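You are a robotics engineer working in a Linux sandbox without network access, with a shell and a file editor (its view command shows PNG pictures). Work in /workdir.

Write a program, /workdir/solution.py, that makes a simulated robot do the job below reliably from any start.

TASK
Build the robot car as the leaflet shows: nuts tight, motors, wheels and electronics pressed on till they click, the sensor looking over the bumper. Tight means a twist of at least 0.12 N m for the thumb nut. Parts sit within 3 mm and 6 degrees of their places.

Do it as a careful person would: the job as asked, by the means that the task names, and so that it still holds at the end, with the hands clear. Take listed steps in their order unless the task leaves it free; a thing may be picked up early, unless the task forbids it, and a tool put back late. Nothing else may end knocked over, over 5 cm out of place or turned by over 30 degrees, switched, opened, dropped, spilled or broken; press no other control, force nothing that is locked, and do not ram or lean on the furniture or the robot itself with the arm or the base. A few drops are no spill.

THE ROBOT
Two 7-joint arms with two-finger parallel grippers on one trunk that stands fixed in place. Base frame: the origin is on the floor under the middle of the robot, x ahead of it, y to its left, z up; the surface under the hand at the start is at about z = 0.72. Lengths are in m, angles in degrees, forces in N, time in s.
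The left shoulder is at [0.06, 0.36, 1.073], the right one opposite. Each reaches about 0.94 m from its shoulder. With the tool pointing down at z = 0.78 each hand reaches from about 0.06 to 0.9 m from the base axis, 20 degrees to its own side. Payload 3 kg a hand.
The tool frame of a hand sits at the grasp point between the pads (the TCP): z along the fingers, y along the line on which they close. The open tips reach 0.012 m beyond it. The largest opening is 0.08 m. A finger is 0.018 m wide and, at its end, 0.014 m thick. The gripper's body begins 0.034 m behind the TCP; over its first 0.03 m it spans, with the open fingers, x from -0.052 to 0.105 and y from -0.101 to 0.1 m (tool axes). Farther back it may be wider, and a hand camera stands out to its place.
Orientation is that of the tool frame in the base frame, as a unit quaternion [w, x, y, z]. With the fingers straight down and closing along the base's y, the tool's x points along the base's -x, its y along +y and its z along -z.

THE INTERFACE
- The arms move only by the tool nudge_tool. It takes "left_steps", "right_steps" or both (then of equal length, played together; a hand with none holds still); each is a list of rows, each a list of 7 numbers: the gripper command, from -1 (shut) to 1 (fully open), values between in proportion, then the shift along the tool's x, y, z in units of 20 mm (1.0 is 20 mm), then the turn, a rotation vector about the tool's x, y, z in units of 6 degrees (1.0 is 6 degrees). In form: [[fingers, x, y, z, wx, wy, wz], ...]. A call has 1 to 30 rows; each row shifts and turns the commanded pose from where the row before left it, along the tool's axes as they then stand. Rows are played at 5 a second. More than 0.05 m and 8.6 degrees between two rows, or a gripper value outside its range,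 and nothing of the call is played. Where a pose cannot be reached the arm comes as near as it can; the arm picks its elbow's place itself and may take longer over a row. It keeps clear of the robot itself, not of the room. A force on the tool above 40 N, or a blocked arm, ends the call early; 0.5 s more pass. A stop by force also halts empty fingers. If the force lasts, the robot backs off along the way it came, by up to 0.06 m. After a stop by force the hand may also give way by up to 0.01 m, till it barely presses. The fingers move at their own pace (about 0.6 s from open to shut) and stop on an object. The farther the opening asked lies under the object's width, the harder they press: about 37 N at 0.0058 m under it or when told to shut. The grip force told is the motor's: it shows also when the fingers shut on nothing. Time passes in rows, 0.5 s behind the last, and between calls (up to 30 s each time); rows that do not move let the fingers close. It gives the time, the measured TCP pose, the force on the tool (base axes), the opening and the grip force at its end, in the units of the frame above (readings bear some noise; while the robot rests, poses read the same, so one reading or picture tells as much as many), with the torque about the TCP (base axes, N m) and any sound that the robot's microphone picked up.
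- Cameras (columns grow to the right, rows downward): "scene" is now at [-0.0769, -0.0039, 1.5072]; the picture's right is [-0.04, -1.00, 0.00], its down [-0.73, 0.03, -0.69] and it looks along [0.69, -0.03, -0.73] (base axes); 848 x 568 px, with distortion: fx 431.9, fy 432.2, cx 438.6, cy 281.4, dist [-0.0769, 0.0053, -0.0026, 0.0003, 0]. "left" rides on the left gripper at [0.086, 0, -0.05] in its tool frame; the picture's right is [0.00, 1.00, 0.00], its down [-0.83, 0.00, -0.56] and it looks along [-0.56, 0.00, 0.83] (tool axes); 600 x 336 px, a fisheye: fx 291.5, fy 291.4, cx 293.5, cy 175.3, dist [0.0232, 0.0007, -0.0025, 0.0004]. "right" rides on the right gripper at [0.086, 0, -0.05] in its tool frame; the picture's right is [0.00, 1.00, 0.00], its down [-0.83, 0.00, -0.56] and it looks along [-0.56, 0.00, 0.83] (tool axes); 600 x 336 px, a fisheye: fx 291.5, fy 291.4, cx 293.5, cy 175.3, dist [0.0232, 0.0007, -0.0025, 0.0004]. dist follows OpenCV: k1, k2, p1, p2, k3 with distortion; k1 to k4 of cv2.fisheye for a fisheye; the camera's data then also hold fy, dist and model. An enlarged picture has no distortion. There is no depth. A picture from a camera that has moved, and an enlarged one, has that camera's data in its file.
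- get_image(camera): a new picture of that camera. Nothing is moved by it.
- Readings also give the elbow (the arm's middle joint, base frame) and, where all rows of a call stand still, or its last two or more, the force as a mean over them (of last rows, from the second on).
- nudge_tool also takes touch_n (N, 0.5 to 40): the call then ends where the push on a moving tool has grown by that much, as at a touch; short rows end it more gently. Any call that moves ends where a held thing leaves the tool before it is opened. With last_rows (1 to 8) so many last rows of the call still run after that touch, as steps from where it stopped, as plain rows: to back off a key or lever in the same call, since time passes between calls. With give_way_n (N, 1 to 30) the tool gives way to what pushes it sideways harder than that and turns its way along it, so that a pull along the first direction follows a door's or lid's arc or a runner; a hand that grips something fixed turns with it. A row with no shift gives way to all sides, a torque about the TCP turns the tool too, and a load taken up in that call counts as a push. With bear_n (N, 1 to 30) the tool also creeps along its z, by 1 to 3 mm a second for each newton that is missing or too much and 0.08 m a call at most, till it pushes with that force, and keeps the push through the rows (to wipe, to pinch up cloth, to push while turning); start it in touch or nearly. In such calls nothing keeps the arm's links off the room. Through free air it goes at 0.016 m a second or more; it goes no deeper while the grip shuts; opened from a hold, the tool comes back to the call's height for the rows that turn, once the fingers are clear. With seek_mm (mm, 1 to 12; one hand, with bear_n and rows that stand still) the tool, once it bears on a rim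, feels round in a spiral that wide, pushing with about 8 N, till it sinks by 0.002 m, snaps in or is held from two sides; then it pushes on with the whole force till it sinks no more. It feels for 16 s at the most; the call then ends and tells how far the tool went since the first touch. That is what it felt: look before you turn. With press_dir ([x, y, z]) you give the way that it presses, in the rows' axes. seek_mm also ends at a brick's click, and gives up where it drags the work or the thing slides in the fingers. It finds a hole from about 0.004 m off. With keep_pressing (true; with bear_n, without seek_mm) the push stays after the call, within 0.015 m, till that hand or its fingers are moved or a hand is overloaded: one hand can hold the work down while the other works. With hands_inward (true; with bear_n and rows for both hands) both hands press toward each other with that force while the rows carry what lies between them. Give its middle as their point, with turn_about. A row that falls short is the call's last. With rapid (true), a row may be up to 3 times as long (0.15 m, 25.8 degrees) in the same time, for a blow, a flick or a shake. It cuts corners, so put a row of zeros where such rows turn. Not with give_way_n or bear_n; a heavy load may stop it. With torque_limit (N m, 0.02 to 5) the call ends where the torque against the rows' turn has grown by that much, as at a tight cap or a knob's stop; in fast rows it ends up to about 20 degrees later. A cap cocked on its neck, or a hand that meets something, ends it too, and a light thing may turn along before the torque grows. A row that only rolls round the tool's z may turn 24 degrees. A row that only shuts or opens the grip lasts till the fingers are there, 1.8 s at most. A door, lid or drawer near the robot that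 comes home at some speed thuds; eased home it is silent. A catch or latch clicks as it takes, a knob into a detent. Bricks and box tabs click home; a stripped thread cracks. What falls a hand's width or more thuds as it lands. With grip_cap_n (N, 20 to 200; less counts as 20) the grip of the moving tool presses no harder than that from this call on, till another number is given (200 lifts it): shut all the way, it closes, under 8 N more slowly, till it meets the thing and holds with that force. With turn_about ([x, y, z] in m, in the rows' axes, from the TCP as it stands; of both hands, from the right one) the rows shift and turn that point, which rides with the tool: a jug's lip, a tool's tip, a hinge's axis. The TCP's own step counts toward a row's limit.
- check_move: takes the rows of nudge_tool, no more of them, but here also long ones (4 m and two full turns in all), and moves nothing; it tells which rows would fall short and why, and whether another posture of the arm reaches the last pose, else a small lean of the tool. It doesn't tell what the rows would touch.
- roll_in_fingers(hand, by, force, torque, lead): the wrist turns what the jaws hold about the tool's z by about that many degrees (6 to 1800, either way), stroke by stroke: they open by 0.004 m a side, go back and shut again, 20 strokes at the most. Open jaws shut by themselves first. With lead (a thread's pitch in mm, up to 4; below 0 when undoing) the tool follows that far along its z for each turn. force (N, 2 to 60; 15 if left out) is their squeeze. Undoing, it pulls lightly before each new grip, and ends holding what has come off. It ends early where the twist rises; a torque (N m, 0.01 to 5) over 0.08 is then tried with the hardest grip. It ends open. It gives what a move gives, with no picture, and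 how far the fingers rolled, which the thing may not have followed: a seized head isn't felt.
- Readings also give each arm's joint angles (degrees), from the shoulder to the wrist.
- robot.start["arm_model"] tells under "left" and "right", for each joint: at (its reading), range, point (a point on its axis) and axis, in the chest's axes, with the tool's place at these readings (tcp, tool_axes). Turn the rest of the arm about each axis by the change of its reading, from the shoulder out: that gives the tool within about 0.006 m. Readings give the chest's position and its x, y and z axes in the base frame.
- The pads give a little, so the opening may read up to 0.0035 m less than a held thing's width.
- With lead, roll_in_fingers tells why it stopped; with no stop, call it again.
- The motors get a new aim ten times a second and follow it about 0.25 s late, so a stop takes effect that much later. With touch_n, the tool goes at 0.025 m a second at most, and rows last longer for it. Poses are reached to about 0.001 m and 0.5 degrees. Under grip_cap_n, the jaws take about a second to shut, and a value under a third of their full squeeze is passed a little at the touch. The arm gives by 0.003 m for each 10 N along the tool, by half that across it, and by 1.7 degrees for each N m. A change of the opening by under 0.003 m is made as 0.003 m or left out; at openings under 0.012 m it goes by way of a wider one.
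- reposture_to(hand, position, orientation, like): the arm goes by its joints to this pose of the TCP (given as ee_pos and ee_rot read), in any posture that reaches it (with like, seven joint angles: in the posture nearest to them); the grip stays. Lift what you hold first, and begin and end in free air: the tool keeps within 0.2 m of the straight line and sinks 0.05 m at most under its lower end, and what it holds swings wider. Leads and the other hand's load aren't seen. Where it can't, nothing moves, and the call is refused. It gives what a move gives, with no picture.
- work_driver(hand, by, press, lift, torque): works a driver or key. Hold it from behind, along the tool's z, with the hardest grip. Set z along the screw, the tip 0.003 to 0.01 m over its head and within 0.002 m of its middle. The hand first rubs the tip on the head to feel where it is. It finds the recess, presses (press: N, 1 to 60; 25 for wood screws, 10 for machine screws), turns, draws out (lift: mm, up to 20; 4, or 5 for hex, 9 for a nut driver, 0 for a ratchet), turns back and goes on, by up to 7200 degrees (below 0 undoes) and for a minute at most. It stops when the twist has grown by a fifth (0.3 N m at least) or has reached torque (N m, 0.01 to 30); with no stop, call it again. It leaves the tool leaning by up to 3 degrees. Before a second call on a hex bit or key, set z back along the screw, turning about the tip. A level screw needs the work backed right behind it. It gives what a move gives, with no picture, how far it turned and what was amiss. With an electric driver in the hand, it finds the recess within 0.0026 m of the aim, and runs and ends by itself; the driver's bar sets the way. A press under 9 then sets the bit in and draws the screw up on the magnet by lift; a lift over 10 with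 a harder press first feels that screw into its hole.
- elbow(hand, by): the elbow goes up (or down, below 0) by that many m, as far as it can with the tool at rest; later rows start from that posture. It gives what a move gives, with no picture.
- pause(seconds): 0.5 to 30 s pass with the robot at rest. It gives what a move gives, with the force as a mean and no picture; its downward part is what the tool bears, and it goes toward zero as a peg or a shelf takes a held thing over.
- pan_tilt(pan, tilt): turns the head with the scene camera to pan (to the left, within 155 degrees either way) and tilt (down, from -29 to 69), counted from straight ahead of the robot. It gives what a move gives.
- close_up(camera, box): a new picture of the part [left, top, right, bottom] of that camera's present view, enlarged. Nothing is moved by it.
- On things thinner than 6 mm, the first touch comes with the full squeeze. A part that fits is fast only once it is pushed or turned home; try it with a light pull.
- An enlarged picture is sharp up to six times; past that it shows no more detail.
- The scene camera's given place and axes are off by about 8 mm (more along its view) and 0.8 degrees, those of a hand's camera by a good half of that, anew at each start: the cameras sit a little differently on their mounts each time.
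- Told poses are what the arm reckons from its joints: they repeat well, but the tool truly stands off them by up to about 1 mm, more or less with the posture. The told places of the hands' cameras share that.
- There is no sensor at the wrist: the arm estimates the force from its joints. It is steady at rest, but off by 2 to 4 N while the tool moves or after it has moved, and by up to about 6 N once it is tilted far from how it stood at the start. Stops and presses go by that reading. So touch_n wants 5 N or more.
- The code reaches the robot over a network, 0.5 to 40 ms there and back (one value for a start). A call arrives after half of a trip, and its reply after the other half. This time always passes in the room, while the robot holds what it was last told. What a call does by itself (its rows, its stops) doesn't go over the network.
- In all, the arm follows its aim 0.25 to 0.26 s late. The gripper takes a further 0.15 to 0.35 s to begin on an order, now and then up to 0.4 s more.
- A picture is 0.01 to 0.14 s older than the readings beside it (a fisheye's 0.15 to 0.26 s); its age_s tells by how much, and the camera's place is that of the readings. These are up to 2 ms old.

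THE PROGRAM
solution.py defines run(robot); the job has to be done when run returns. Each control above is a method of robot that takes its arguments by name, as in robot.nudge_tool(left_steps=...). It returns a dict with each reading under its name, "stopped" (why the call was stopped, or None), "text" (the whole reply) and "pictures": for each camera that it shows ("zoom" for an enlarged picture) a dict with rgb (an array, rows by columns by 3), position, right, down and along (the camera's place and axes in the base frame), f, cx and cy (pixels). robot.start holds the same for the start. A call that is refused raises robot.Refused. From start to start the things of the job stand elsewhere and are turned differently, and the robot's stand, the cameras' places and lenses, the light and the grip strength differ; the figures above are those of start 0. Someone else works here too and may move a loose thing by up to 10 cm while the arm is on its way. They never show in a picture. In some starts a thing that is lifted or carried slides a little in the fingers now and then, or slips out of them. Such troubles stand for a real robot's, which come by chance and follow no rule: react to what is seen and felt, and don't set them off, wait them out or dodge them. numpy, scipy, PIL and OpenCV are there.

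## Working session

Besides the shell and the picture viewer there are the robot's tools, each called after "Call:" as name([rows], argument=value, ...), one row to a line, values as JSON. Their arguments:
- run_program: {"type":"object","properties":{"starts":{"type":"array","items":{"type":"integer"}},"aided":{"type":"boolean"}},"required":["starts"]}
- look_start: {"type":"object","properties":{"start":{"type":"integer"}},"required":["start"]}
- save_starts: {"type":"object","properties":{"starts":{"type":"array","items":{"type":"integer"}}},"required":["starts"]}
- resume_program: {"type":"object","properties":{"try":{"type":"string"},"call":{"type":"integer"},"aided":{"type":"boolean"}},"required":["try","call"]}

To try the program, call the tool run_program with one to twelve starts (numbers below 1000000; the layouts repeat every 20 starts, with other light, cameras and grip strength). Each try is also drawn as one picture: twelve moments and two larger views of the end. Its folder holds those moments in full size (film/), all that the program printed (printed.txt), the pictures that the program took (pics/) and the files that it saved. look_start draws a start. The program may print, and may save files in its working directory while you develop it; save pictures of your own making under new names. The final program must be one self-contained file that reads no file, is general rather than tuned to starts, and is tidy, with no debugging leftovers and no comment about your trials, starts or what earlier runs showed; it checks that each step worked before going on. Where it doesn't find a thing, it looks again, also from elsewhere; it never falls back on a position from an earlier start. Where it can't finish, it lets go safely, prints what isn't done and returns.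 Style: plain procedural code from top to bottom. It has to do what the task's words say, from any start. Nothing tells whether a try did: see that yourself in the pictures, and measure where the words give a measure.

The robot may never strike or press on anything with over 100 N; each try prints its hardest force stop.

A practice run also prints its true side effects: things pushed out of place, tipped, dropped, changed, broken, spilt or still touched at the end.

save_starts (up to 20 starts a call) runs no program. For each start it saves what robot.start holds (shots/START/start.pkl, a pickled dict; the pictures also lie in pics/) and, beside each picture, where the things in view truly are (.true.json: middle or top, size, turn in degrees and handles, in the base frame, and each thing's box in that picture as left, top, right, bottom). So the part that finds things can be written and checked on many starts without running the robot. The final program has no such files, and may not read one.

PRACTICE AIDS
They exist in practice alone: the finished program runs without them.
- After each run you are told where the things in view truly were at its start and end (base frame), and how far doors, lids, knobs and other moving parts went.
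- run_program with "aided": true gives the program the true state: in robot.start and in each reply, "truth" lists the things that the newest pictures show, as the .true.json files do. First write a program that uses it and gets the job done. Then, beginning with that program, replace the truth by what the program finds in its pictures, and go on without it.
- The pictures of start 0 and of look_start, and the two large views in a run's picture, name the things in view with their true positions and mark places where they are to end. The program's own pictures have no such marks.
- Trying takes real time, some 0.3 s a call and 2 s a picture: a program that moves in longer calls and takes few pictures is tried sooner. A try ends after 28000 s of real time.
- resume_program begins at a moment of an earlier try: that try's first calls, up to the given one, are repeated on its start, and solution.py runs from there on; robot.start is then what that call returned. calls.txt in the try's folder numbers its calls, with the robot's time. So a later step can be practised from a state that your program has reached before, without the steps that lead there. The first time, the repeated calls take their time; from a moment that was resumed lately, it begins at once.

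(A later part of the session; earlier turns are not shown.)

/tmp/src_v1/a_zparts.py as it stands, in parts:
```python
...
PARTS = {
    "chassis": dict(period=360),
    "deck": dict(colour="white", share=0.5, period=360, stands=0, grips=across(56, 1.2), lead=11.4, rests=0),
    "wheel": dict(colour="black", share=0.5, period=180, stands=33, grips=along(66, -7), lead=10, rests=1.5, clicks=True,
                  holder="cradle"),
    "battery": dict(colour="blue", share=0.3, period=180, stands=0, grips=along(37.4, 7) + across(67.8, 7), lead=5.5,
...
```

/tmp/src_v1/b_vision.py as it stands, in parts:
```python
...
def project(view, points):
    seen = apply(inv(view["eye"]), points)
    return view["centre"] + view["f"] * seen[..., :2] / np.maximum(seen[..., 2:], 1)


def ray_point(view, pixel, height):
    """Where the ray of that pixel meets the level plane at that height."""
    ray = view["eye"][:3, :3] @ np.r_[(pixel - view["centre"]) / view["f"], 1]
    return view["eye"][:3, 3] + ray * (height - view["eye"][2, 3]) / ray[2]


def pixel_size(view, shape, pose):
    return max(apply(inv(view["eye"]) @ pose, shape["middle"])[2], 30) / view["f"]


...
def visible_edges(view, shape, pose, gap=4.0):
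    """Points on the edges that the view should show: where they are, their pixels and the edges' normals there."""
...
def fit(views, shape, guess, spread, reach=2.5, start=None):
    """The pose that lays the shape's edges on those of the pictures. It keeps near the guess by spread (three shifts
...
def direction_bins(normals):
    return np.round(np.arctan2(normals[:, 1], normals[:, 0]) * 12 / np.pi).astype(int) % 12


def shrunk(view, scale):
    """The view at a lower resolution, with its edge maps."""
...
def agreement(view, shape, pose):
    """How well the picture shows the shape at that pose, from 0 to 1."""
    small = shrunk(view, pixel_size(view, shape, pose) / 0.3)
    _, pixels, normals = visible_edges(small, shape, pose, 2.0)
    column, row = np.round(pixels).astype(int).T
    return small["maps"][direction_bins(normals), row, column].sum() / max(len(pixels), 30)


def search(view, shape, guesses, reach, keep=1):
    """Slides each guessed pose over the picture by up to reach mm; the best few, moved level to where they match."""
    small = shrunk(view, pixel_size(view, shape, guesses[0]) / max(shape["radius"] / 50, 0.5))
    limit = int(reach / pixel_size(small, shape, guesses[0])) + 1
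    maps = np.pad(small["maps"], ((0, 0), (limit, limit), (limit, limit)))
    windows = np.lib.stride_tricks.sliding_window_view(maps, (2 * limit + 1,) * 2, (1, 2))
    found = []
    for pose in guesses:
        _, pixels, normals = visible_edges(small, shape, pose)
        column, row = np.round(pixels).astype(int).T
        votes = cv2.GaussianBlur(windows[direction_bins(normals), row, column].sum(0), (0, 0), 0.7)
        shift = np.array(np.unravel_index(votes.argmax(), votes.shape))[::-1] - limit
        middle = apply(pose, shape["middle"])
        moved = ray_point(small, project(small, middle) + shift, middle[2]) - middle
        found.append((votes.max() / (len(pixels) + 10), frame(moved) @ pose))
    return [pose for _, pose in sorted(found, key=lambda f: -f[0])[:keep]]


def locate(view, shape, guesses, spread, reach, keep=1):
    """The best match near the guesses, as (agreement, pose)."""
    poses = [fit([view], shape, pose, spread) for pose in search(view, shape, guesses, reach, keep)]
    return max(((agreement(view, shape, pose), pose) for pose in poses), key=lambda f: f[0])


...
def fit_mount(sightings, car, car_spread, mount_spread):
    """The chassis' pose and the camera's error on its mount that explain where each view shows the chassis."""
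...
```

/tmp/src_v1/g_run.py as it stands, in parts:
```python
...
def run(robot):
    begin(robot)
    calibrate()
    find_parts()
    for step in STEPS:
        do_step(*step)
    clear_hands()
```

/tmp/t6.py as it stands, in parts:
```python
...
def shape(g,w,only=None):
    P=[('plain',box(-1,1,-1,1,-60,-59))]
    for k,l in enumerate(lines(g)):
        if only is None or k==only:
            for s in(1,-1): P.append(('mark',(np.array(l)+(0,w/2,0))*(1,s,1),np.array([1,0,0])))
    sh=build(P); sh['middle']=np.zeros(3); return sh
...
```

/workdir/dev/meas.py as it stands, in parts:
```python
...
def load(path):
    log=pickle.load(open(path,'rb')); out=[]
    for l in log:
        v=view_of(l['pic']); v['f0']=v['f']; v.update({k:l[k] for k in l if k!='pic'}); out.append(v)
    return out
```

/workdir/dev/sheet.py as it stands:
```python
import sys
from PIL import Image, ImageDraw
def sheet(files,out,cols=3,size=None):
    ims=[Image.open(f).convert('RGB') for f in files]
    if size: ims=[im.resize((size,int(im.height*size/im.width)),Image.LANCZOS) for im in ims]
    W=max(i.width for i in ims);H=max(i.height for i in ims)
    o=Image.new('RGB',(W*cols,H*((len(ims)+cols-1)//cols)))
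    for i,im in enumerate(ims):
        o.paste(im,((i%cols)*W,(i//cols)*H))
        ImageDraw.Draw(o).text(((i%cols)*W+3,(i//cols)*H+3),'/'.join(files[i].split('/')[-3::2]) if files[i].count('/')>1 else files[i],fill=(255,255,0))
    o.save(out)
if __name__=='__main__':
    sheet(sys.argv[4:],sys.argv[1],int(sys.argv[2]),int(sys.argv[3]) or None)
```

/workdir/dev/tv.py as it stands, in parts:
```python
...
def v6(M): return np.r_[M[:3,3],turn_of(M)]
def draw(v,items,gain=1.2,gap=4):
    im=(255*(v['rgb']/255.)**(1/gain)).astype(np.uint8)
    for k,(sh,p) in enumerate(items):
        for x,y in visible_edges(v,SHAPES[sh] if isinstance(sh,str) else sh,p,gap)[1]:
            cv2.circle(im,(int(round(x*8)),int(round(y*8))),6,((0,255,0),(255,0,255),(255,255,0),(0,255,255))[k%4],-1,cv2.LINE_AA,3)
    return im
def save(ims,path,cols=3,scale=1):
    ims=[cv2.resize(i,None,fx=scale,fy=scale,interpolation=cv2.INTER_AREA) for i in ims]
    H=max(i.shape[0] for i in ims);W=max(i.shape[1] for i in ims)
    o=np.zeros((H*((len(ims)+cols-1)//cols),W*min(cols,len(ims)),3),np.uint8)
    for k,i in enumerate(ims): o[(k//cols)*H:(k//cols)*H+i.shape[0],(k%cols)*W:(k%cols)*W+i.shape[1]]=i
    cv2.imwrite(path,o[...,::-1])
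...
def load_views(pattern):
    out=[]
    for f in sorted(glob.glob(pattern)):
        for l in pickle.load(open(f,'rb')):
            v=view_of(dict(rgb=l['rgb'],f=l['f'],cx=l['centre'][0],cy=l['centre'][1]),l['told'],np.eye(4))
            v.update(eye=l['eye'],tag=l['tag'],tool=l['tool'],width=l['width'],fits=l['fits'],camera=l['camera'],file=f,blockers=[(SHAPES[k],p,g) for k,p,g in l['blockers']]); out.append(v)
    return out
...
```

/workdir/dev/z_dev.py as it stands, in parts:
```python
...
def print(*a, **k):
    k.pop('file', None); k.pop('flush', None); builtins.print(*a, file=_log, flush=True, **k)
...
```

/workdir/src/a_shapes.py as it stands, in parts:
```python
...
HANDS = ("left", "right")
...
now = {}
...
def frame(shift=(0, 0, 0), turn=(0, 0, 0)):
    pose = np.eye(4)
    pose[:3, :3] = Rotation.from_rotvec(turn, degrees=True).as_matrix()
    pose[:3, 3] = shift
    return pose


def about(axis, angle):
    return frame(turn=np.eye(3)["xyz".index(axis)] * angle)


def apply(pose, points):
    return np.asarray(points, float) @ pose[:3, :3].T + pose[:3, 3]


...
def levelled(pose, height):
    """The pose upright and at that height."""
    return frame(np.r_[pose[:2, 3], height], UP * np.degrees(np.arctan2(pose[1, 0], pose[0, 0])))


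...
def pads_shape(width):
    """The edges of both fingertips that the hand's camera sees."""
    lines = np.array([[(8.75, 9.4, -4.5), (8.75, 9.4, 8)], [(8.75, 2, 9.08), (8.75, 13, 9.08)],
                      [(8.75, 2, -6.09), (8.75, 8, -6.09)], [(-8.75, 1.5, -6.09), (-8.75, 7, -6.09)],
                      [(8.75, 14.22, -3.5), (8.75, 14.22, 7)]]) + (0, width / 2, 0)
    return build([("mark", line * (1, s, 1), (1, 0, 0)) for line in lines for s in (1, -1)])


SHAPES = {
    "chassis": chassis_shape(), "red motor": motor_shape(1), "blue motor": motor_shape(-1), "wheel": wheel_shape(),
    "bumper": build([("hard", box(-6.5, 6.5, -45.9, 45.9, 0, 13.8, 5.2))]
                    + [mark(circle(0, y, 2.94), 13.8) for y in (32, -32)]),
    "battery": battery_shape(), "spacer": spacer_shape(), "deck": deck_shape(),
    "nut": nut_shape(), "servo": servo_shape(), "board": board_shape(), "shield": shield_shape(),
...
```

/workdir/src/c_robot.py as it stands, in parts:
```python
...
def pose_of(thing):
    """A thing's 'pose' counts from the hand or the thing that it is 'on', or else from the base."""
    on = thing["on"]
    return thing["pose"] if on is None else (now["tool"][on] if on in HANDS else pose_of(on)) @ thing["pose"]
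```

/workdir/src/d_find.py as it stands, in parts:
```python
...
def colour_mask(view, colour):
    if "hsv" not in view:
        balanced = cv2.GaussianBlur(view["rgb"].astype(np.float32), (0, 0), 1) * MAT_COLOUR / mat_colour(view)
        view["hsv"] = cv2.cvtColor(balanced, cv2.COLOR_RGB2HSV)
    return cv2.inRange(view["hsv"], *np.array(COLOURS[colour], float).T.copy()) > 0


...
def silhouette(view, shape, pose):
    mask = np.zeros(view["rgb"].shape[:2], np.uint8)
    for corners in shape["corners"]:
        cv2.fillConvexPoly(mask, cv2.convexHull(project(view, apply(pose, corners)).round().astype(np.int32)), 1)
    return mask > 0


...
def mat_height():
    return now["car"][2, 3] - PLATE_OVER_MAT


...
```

```bash
cd /workdir/runs/028_start64; python - <<'E'
import pickle,glob,subprocess
C=pickle.load(open('cases.pkl','rb'))
fs=[]
for c in C:
    if c: fs+=[glob.glob(f'ov/{t}_*.jpg')[0] for t in c['tags']]
print(C[1]['truth'])
subprocess.run(['python','/workdir/dev/sheet.py','/tmp/s.png','6','320']+fs)
E
grep -n -B6 "case failed nut" log.txt | cut -c1-200; python /workdir/dev/sheet.py /tmp/s2.png 2 900 ov/*_s_d16.jpg
```

```text
[{'name': 'battery pack', 'centre': [0.522, 0.195, 0.749], 'size': [0.068, 0.037, 0.019], 'yaw': -90.0, 'tilt': 0, 'foot_top_z': [0.74, 0.759]}, {'name': 'bumper bar', 'centre': [0.377, 0.165, 0.747], 'size': [0.092, 0.013, 0.014], 'yaw': -90.0, 'tilt': 0, 'foot_top_z': [0.74, 0.754]}, {'name': 'upper deck', 'centre': [0.445, -0.328, 0.749], 'size': [0.056, 0.168, 0.018], 'yaw': -90.0, 'tilt': 0, 'foot_top_z': [0.74, 0.757]}, {'name': 'deck spacer', 'centre': [0.522, 0.115, 0.753], 'size': [0.012, 0.012, 0.026], 'yaw': -90.0, 'tilt': 0, 'foot_top_z': [0.74, 0.766]}, {'name': 'deck spacer', 'centre': [0.492, 0.07, 0.753], 'size': [0.012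, 0.012, 0.026], 'yaw': -90.0, 'tilt': 0, 'foot_top_z': [0.74, 0.766]}, {'name': 'deck spacer', 'centre': [0.462, 0.115, 0.753], 'size': [0.012, 0.012, 0.026], 'yaw': -90.0, 'tilt': 0, 'foot_top_z': [0.74, 0.766]}, {'name': 'deck spacer', 'centre': [0.432, 0.07, 0.753], 'size': [0.012, 0.012, 0.026], 'yaw': -90.0, 'tilt': 0, 'foot_top_z': [0.74, 0.766]}, {'name': 'red banded motor', 'centre': [0.612, 0.125, 0.751], 'size': [0.019, 0.061, 0.022], 'yaw': -90.0, 'tilt': 0, 'foot_top_z': [0.74, 0.762]}, {'name': 'car wheel', 'centre': [0.611, 0.208, 0.773], 'size': [0.066, 0.066, 0.026], 'yaw': -180.0, 'tilt': 90, 'foot_top_z': [0.739, 0.806]}, {'name': 'blue banded motor', 'centre': [0.613, -0.2, 0.751], 'size': [0.019, 0.061, 0.022], 'yaw': -100.0, 'tilt': 0, 'foot_top_z': [0.74, 0.762]}, {'name': 'car wheel', 'centre': [0.611, -0.328, 0.773], 'size': [0.066, 0.066, 0.026], 'yaw': 0.0, 'tilt': 90, 'foot_top_z': [0.739, 0.806]}, {'name': 'thumb nut', 'centre': [0.385, 0.018, 0.745], 'size': [0.018, 0.018, 0.011], 'yaw': -90.0, 'tilt': 0, 'foot_top_z': [0.74, 0.751]}, {'name': 'thumb nut', 'centre': [0.385, -0.034, 0.745], 'size': [0.018, 0.018, 0.011], 'yaw': -90.0, 'tilt': 0, 'foot_top_z': [0.74, 0.751]}, {'name': 'thumb nut', 'centre': [0.385, -0.086, 0.745], 'size': [0.018, 0.018, 0.011], 'yaw': -90.0, 'tilt': 0, 'foot_top_z': [0.74, 0.751]}, {'name': 'thumb nut', 'centre': [0.385, -0.138, 0.745], 'size': [0.018, 0.018, 0.011], 'yaw': -90.0, 'tilt': 0, 'foot_top_z': [0.74, 0.751]}, {'name': 'control board', 'centre': [0.502, -0.23, 0.752], 'size': [0.048, 0.06, 0.01], 'yaw': -90.0, 'tilt': 0, 'foot_top_z': [0.747, 0.757]}]
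58-  held nut [-0.3  -0.33 -0.47  0.04  0.65  0.05] [0.39] w16.6 loose [ 0.71 -0.44  0.46] 0.41 vs 0.39
59-  took nut left grip [  0.  18. -47.   0. 174.] stretch 330
60-  path 12 0.27s [[-148, 78, 66], [-150, 79, 66], [-153, 80, 66]]
61-dropped nut [366.05  20.54 762.  ] []
62-  measure nut [-0.56  0.51 -2.19 -0.04 -0.    0.  ] [0.62, 0.01]
63-   #203 nudge {'touch_n': 9} [-146.51   25.14  -14.6 ] F[-0.7 -1.   2. ] M[-0.06, 0.05, 0.04] w27.7 g0.0 
64:case failed nut Traceback (most recent call last):
```

View /tmp/s.png

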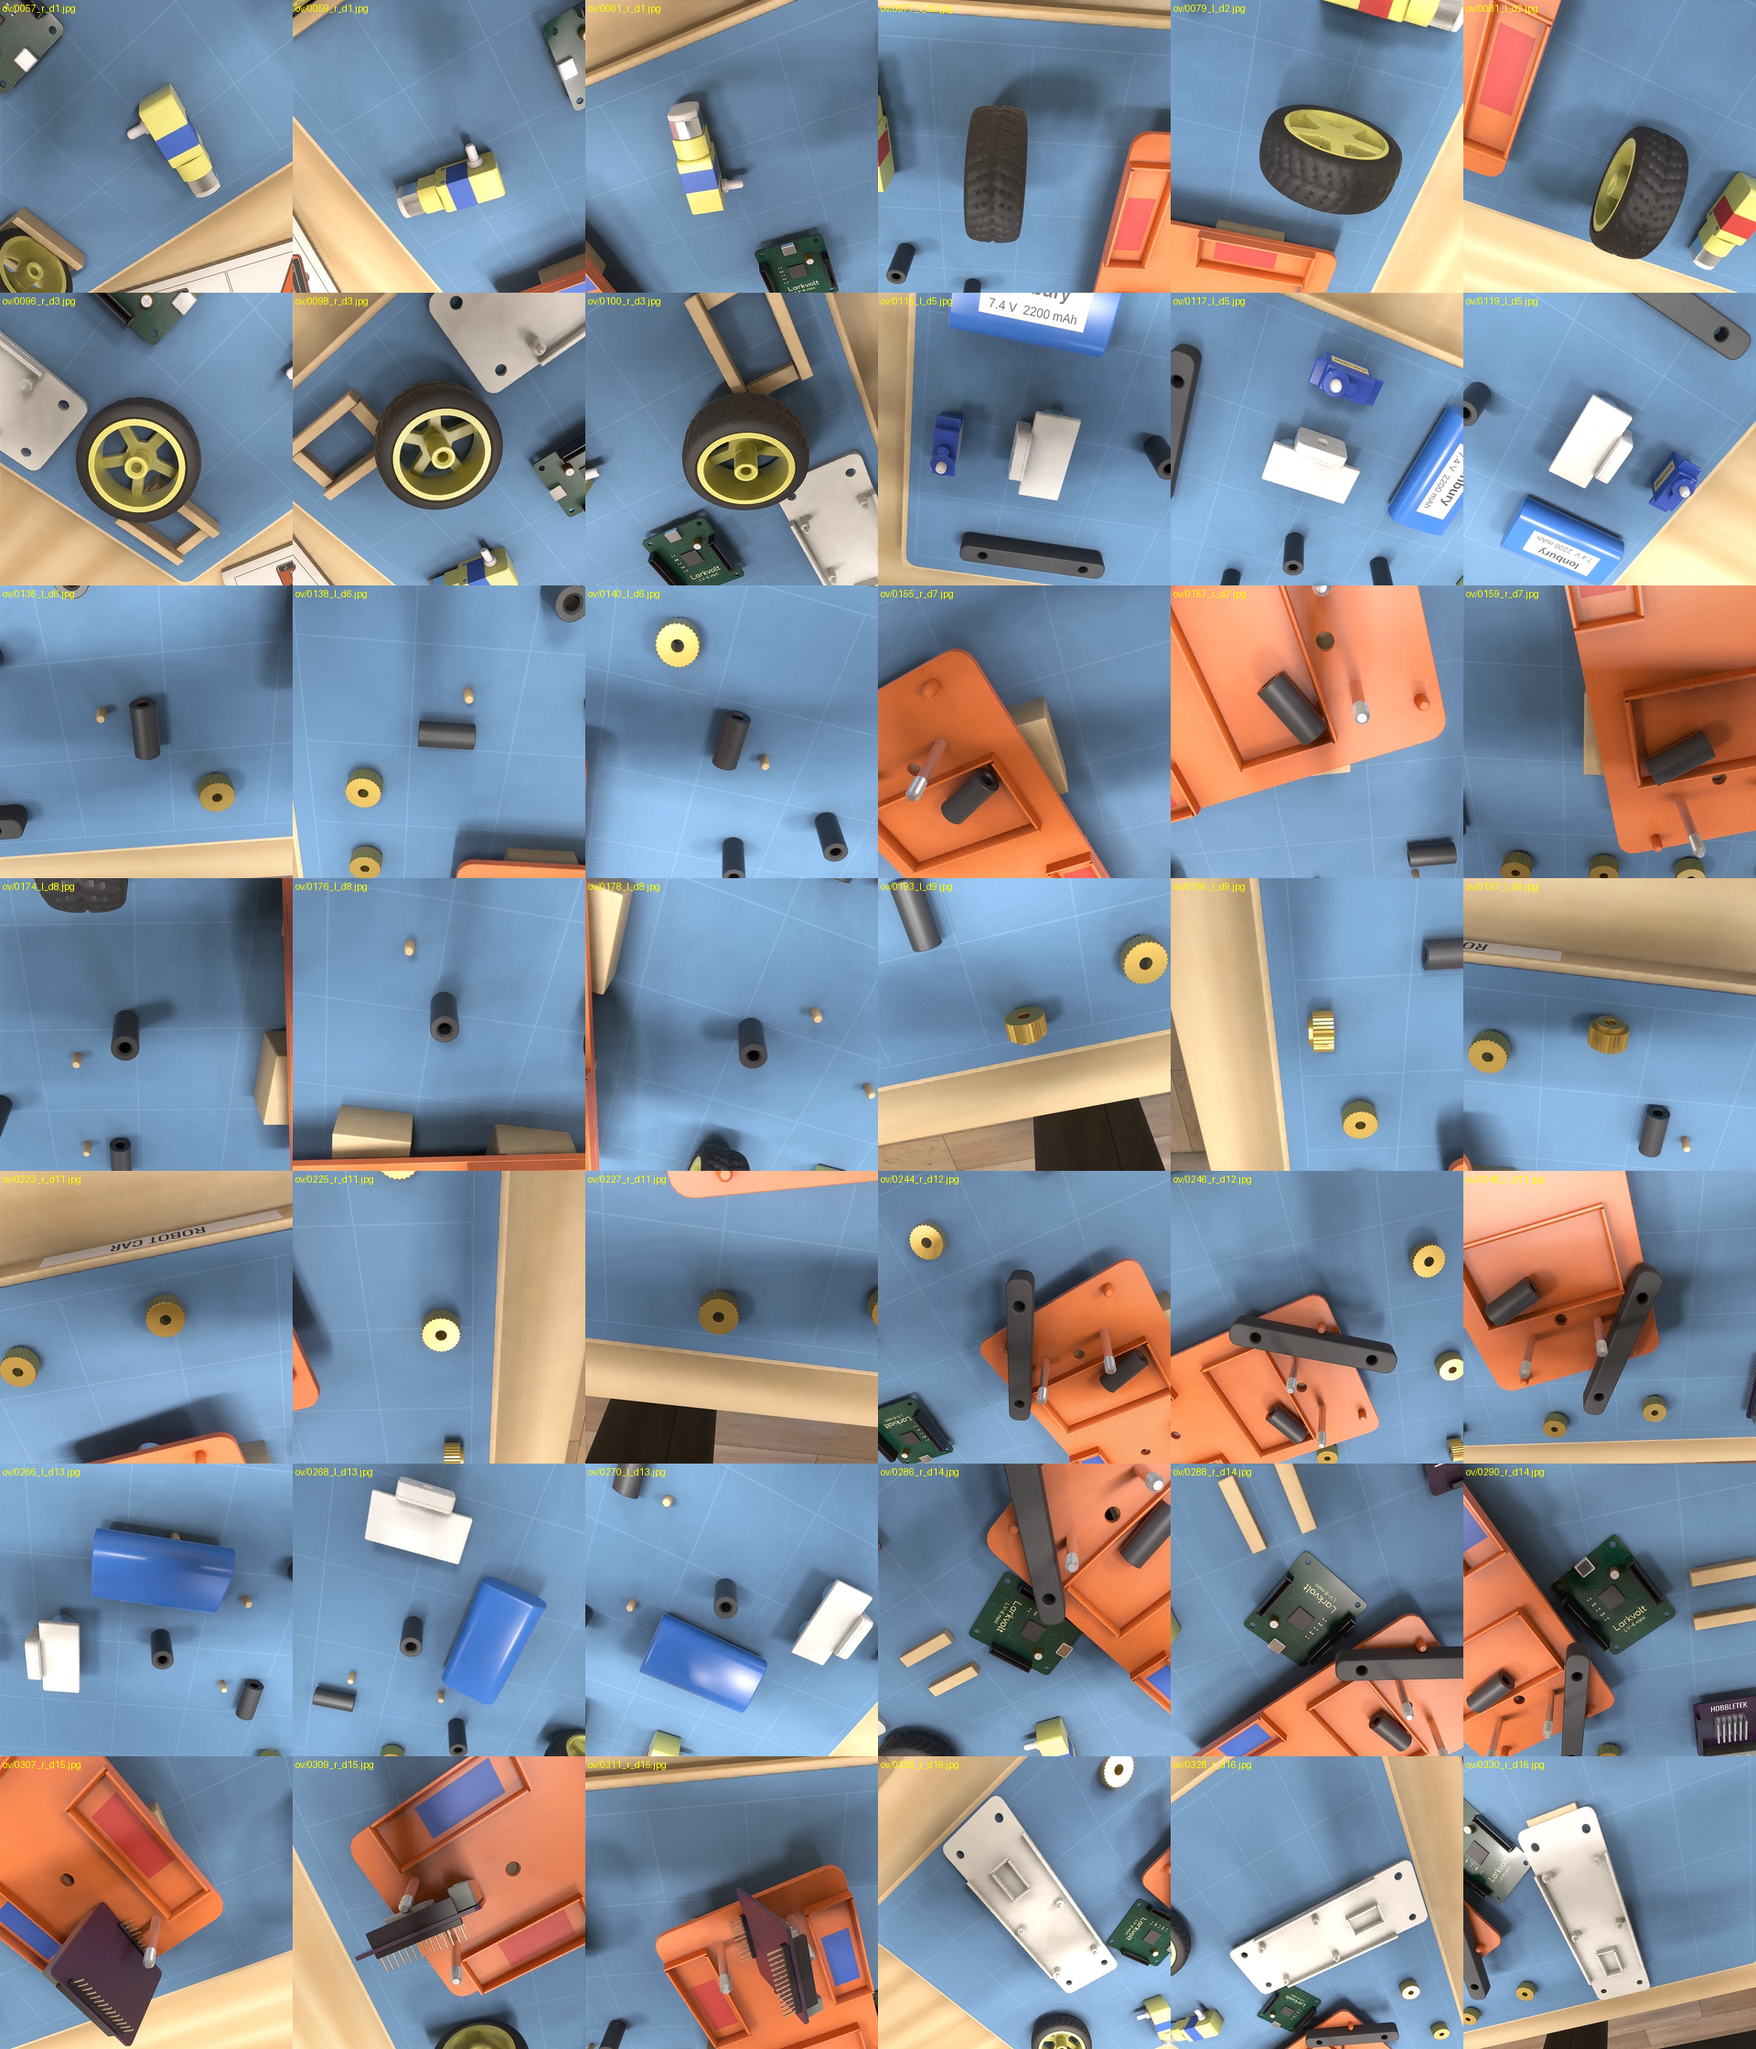

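```bash
cd /workdir; cat > dev/tc.py <<'E'
exec(open('/workdir/dev/tv.py').read())
NAMES={'blue motor':'blue banded motor','red motor':'red banded motor','wheel':'car wheel','spacer':'deck spacer','nut':'thumb nut','bumper':'bumper bar','battery':'battery pack','board':'control board','deck':'upper deck'}
def cases(run):
    out=[]
    for k,c in enumerate(pickle.load(open(f'/workdir/runs/{run}/cases.pkl','rb'))):
        if not c: continue
        c['k']=k; c['run']=run; out.append(c)
    return out
def prepare(c):
    vs=[v for v in load_views(f"/workdir/runs/{c['run']}/ov/views_d{c['k']}_*.pkl") if v['tag'] in c['tags']]
    now['car']=c['car']; now['things']=[dict(kind=k,pose=p,on=None) for k,p in c['things']]; now['holders']=[]
    tr=[t for t in c['truth'] or [] if t['name']==NAMES.get(c['kind'])]
    c['true']=min(tr,key=lambda t:norm(np.array(t['centre'])*1000-c['point'])) if tr else None
    return vs
E
cat > /tmp/m1.py <<'E'
exec(open('/workdir/dev/tc.py').read())
ims=[]
for c in cases('028_start64'):
    for v in prepare(c):
        m=colour_mask(v,PARTS[c['kind']]['colour']); im=v['rgb'].copy(); im[m]=im[m]//2+np.array([127,0,127],np.uint8); ims.append(im)
print(ims[0].shape); save(ims,'/tmp/s.png',6,280/ims[0].shape[1])
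E
python /tmp/m1.py
```

```text
(600, 600, 3)
```

View /tmp/s.png

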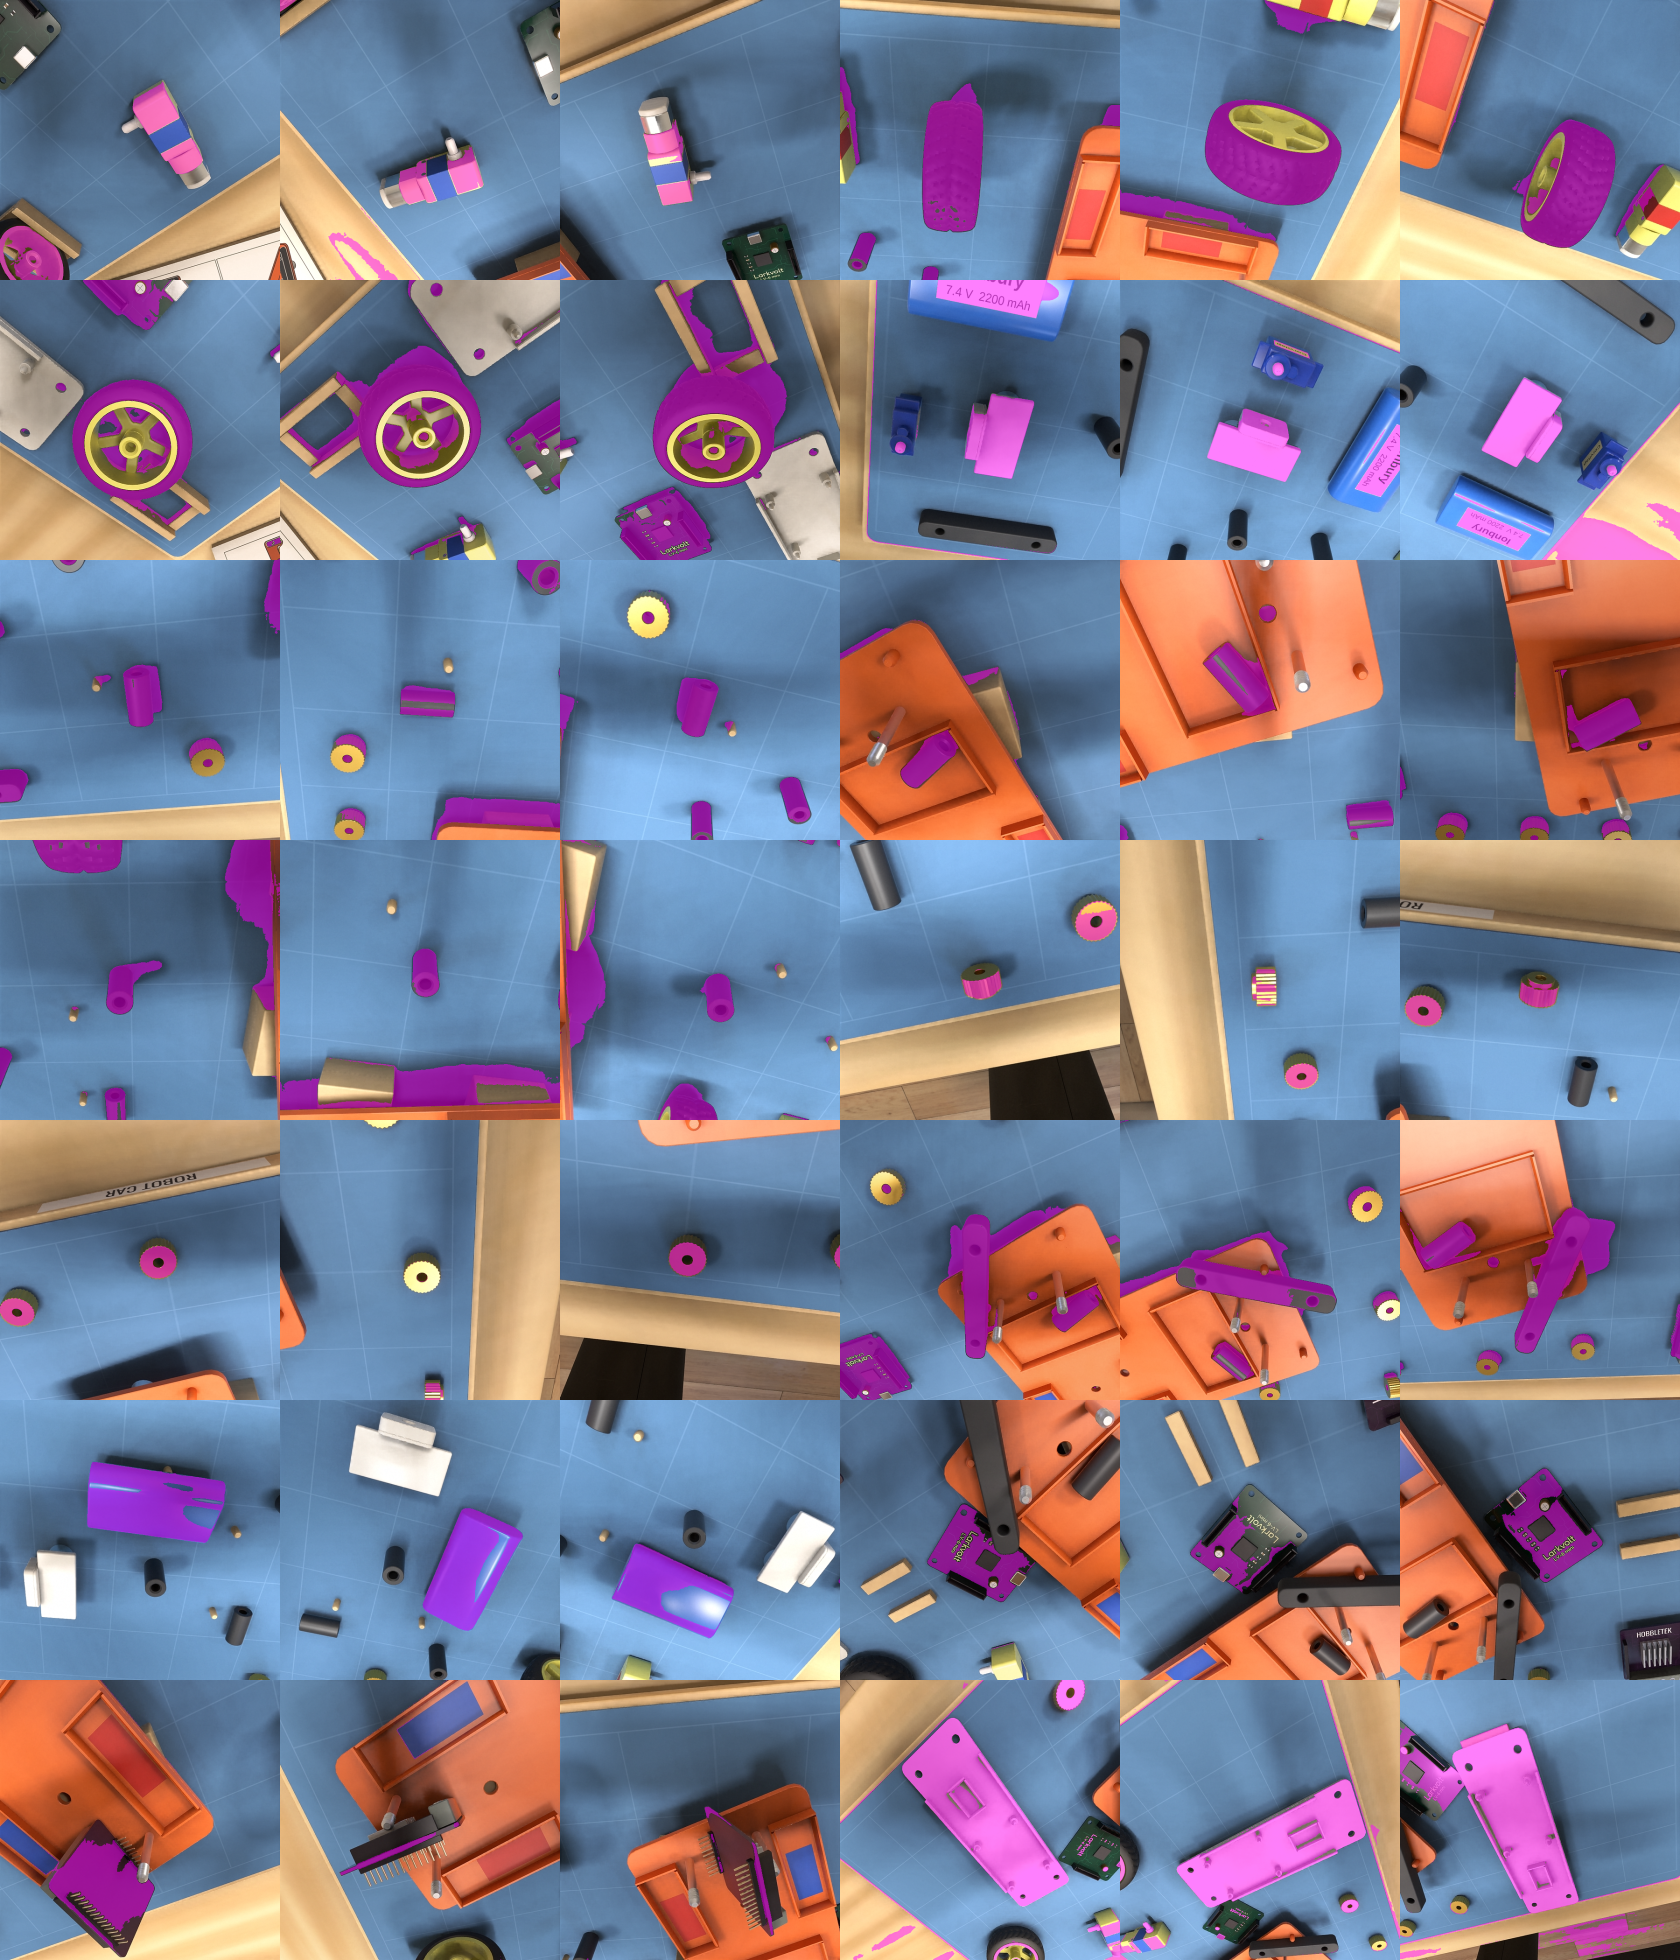

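```bash
cd /workdir; python - <<'E'
p='src/b_vision.py'; s=open(p).read()
old=s[s.index('def search('):s.index('def locate(')]
new='''def votes(view, shape, pose, limit):
    """How well the shape's edges match when they are slid over the picture by up to limit pixels each way."""
    if view.get("limit") != limit:
        maps = np.pad(view["maps"], ((0, 0), (limit, limit), (limit, limit)))
        view.update(limit=limit, windows=np.lib.stride_tricks.sliding_window_view(maps, (2 * limit + 1,) * 2, (1, 2)))
    _, pixels, normals = visible_edges(view, shape, pose)
    column, row = np.round(pixels).astype(int).T
    return cv2.GaussianBlur(view["windows"][direction_bins(normals), row, column].sum(0), (0, 0), 0.7) / (len(pixels) + 10)


def search(view, shape, guesses, reach, keep=1):
    """Slides each guessed pose over the picture by up to reach mm; the best few, moved level to where they match."""
    small = shrunk(view, pixel_size(view, shape, guesses[0]) / max(shape["radius"] / 50, 0.5))
    limit = int(reach / pixel_size(small, shape, guesses[0])) + 1
    found = []
    for pose in guesses:
        score = votes(small, shape, pose, limit)
        shift = np.array(np.unravel_index(score.argmax(), score.shape))[::-1] - limit
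        middle = apply(pose, shape["middle"])
        moved = ray_point(small, project(small, middle) + shift, middle[2]) - middle
        found.append((score.max(), frame(moved) @ pose))
    return [pose for _, pose in sorted(found, key=lambda f: -f[0])[:keep]]


def search_space(views, shape, turns, middle, keep):
    """Like search, but in several views at once, for the shape turned in any of these ways anywhere near the middle."""
    grain, limit = shape["radius"] / GR, 12
    guesses = [frame(middle) @ turn @ frame(-shape["middle"]) for turn in turns]
    smalls = [dict(shrunk(view, pixel_size(view, shape, guesses[0]) / grain), blockers=[]) for view in views]
    shifts = grain * np.array(list(itertools.product(range(-9, 10), repeat=3)))
    slid = [np.clip(project(view, middle + shifts) - project(view, middle) + limit + 0.5, 0, 2 * limit).astype(int).T
            for view in smalls]
    found = []
    for pose in guesses:
        score = sum(votes(view, shape, pose, limit)[row, column] for view, (column, row) in zip(smalls, slid))
        found.append((score.max(), frame(shifts[score.argmax()]) @ pose))
    return [pose for _, pose in sorted(found, key=lambda f: -f[0])[:keep]]


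GR = 18
'''
s=s.replace(old,new); open(p,'w').write(s)
p='src/d_find.py'; s=open(p).read()
s+='''

def all_turns(kind):
    """Orientations about 15 degrees apart that cover all ways in which the part can lie."""
    k = np.arange(180) + 0.5
    leans = [about("z", 137.508 * i) @ about("y", np.degrees(np.arccos(1 - i / 90))) for i in k]
    if kind == "wheel":
        return [lean @ about("x", 90) for lean in leans]
    return [lean @ about("z", spin) for lean in leans for spin in range(0, PARTS[kind]["period"], 15)]


def colour_places(views, kind, point, reach, count):
    """The places round the point where the views agree on the part's colour and nothing known of that colour lies."""
    shape, colour = SHAPES[kind], PARTS[kind]["colour"]
    span = np.arange(-reach, reach + 1, 3)
    grid = np.array(list(itertools.product(span, span, range(-15, 120, 3)))) + np.r_[point[:2], mat_height()]
    score = 0
    for view in views:
        mask = colour_mask(view, colour)
        for thing in now["things"]:
            if PARTS[thing["kind"]].get("colour") == colour:
                mask &= ~silhouette(view, SHAPES[thing["kind"]], pose_of(thing))
        size = shape["radius"] / pixel_size(view, shape, frame(point))
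        dense = cv2.GaussianBlur(mask.astype(np.float32), (0, 0), 0.4 * size, borderType=cv2.BORDER_CONSTANT)
        column, row = np.clip(project(view, grid), 0, np.array(mask.shape[::-1]) - 1).astype(int).T
        score = score + np.sqrt(dense[row, column])
    for _ in range(count):
        yield grid[score.argmax()]
        score[norm(grid - grid[score.argmax()], axis=1) < 0.8 * shape["radius"]] = 0


def find_lying(views, kind, point, reach):
    shape, found = SHAPES[kind], []
    for middle in colour_places(views, kind, point, reach, 2):
        for pose in search_space(views, shape, all_turns(kind), middle, 20):
            for distance in (shape["radius"] / 7, 1.5):
                pose = fit(views, shape, pose, (20,) * 6, distance)
            found.append((np.mean([agreement(view, shape, pose) for view in views]), pose, middle))
    return found
'''
open(p,'w').write(s)
E
cat > /tmp/m2.py <<'E'
exec(open('/workdir/dev/tc.py').read())
ims=[]; sel=[int(a) for a in sys.argv[2:]]
for c in cases(sys.argv[1]):
    if sel and c['k'] not in sel: continue
    vs=prepare(c); sh=SHAPES[c['kind']]; t0=time.time()
    found=find_lying(vs,c['kind'],c['point'],50+sh['radius']/2)
    k=int(np.argmax([f[0] for f in found])); m,p,mid=found[k]
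    other=max([f[0] for f in found if norm(apply(f[1],sh['middle'])-apply(p,sh['middle']))>5 or f[1][:3,1 if c['kind']=='wheel' else 2]@p[:3,1 if c['kind']=='wheel' else 2]<0.95],default=0)
    print(c['k'],c['kind'],'rank',k,'%.2f other %.2f'%(m,other),'colour off',mid-apply(p,sh['middle']),'tilt %.0f'%np.degrees(np.arccos(p[2,2])),c['true'] and (apply(p,sh['middle'])-np.array(c['true']['centre'])*1000,c['true']['tilt']),'%.0fs'%(time.time()-t0),flush=True)
    ims+=[draw(v,[(sh,p)],gap=5) for v in vs]
save(ims,f'/tmp/s{sel[:1]}.png'.replace('[','').replace(']',''),6,300/600)
E
python /tmp/m2.py 028_start64 1 2 3 5 6 7 8 9 > /tmp/a.txt & python /tmp/m2.py 028_start64 11 12 13 14 15 16 > /tmp/b.txt; wait; cat /tmp/a.txt /tmp/b.txt
```

```text
1 blue motor rank 30 0.49 other 0.39 colour off [-16.58   0.59  14.65] tilt 91 (array([-0.92, -0.6 ,  9.35]), 0) 45s
2 wheel rank 2 0.82 other 0.81 colour off [ 0.47 -0.5  15.98] tilt 88 (array([-0.22,  0.54,  4.01]), 90) 20s
3 wheel rank 24 0.61 other 0.61 colour off [ 16.72 -13.63  -9.87] tilt 83 (array([-0.07,  0.62,  0.87]), 167) 20s
5 sensor rank 27 0.73 other 0.58 colour off [  4.56  -5.26 -15.98] tilt 89 None 53s
6 spacer rank 0 0.77 other 0.77 colour off [-0.24 -0.78 -5.02] tilt 90 (array([0.1 , 0.23, 4.02]), 90) 8s
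7 spacer rank 35 0.75 other 0.72 colour off [  2.53  -3.04 -10.32] tilt 95 (array([-0.56,  0.56,  1.31]), 95) 11s
8 spacer rank 24 0.20 other 0.19 colour off [ 5.27 -1.74 -5.66] tilt 32 (array([ 30.61, -58.7 ,   9.66]), 0) 9s
9 nut rank 15 0.60 other 0.58 colour off [ 0.42 -0.6   4.7 ] tilt 91 (array([0.52, 0.02, 3.3 ]), 90) 8s
11 nut rank 11 0.68 other 0.64 colour off [1.39 0.02 4.42] tilt 0 (array([-0.35,  0.41,  1.58]), 0) 7s
12 bumper rank 10 0.73 other 0.72 colour off [  3.22  -3.85 -20.86] tilt 5 (array([-0.24,  0.27,  1.85]), 6) 25s
13 battery rank 1 0.72 other 0.47 colour off [-0.76 -5.76 -5.63] tilt 160 (array([-0.39,  0.36,  3.63]), 158) 17s
14 board rank 13 0.38 other 0.35 colour off [ 5.78 -2.52 12.06] tilt 152 (array([ 0.69,  0.42, -9.06]), 0) 42s
15 shield rank 12 0.38 other 0.36 colour off [-2.01 -1.05  0.79] tilt 112 None 58s
16 deck rank 4 0.81 other 0.61 colour off [ 4.45  3.22 -7.67] tilt 177 (array([  0.18,   0.66, -12.33]), 3) 73s
```

```bash
cd /workdir; head -4 runs/027_start*/log.txt; cat > /tmp/c1.py <<'E'
exec(open('/workdir/dev/tv.py').read())
TRUE={'69':(731,-110),'67':(681,40),'70':(581,-160),'64':(531,-60)}
for s in TRUE:
    vs=load_views(f'/workdir/runs/027_start{s}/ov/views_cal_*.pkl'); S=pickle.load(open(f'/workdir/runs/027_start{s}/state_0.pkl','rb'))['now']
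    for h in HANDS:
        hv=[v for v in vs if v['camera']==h]
        sight=[(v,v['fits']['chassis']) for v in hv if 'chassis' in v['fits']]
        car,m=fit_mount(sight,levelled(sight[0][1],sight[0][1][2,3]),(20,20,20,.1,.1,5),(8,8,8,.6,.6,.6))
        p=[v for v in hv if 'pads' in v['fits']][-1]; z=(inv(p['tool'])@p['fits']['pads'])[:3,3]
        res=[]
        for v,seen in sight:
            v['eye']=v['told']@S['mount'][h]; res.append(v6(fit([v],SHAPES['chassis'],S['car'],(5,5,5,.1,.1,1)))[:3]-(*TRUE[s],768))
        print(s,h,'car z %.2f'%(car[2,3]+z[2]),'pads',z,'%.2f'%agreement(p,pads_shape(p['width']),p['fits']['pads']),'per view z',np.array(res)[:,2])
E
python /tmp/c1.py
```

```text
==> runs/027_start64/log.txt <==
  car [531.14 -59.27 770.     0.     0.     0.07] 
  left mount [-3.2   1.53  1.17  0.04 -0.05  0.29] 
  right mount [ 0.89  1.07  7.51  0.13  0.29 -0.26] 
  scene mount [ 3.73 -3.57 13.67  0.92 -0.25 -0.01]

==> runs/027_start67/log.txt <==
  car [680.96  39.69 768.69   0.     0.    -0.1 ] 
  left mount [-0.54  1.4   0.66 -0.01 -0.52 -0.35] 
  right mount [ 0.44  3.14 -2.21 -0.09 -0.45  0.15] 
  scene mount [-4.31 -4.46  0.18 -0.1  -0.1  -0.12]

==> runs/027_start69/log.txt <==
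  car [ 730.98 -110.62  768.52    0.      0.     -0.12] 
  left mount [ 1.21 -0.03 -0.75 -0.07 -0.11  0.57] 
  right mount [-1.52  2.05 -7.36  0.    0.41  0.24] 
  scene mount [ -5.31  -1.92 -17.64  -0.66   0.67   0.56]

==> runs/027_start70/log.txt <==
  car [ 580.96 -159.59  768.29    0.      0.      0.02] 
  left mount [ 2.45 -3.81 -4.92 -0.18  0.11 -0.23] 
  right mount [-3.01  0.08  1.03  0.1   0.23  0.59] 
  scene mount [-1.25  3.68  2.31 -0.19  0.54  0.1 ]
69 left car z 768.37 pads [-0.65  0.52  0.73] 0.76 per view z [-0.38  0.36  0.42 -0.05 -0.23 -0.35  0.42]
69 right car z 764.17 pads [ 5.32 -2.71 15.99] 0.50 per view z [1.11 0.83 0.78 1.12 1.31 0.82 0.92]
67 left car z 768.67 pads [-0.03  0.26 -8.27] 0.70 per view z [0.63 0.54 0.65 0.94 0.12 0.31 0.5 ]
67 right car z 768.86 pads [ 0.3  -0.12 -5.3 ] 0.75 per view z [1.02 0.53 0.75 1.07 1.21 1.09 1.  ]
70 left car z 772.21 pads [-6.22  2.66 -3.11] 0.47 per view z [-0.45 -0.25  0.11  0.71  0.05  0.01  0.08]
70 right car z 768.87 pads [-0.73  0.33  0.62] 0.68 per view z [0.64 0.56 0.97 0.91 0.47 0.25 0.54]
64 left car z 782.93 pads [ 1.22 -0.16 -9.13] 0.14 per view z [3.21 3.29 3.29 3.39 3.65 3.66 3.35]
64 right car z 771.19 pads [-5.49  2.28  0.91] 0.46 per view z [0.36 0.7  0.87 0.83 0.18 0.12 0.51]
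```

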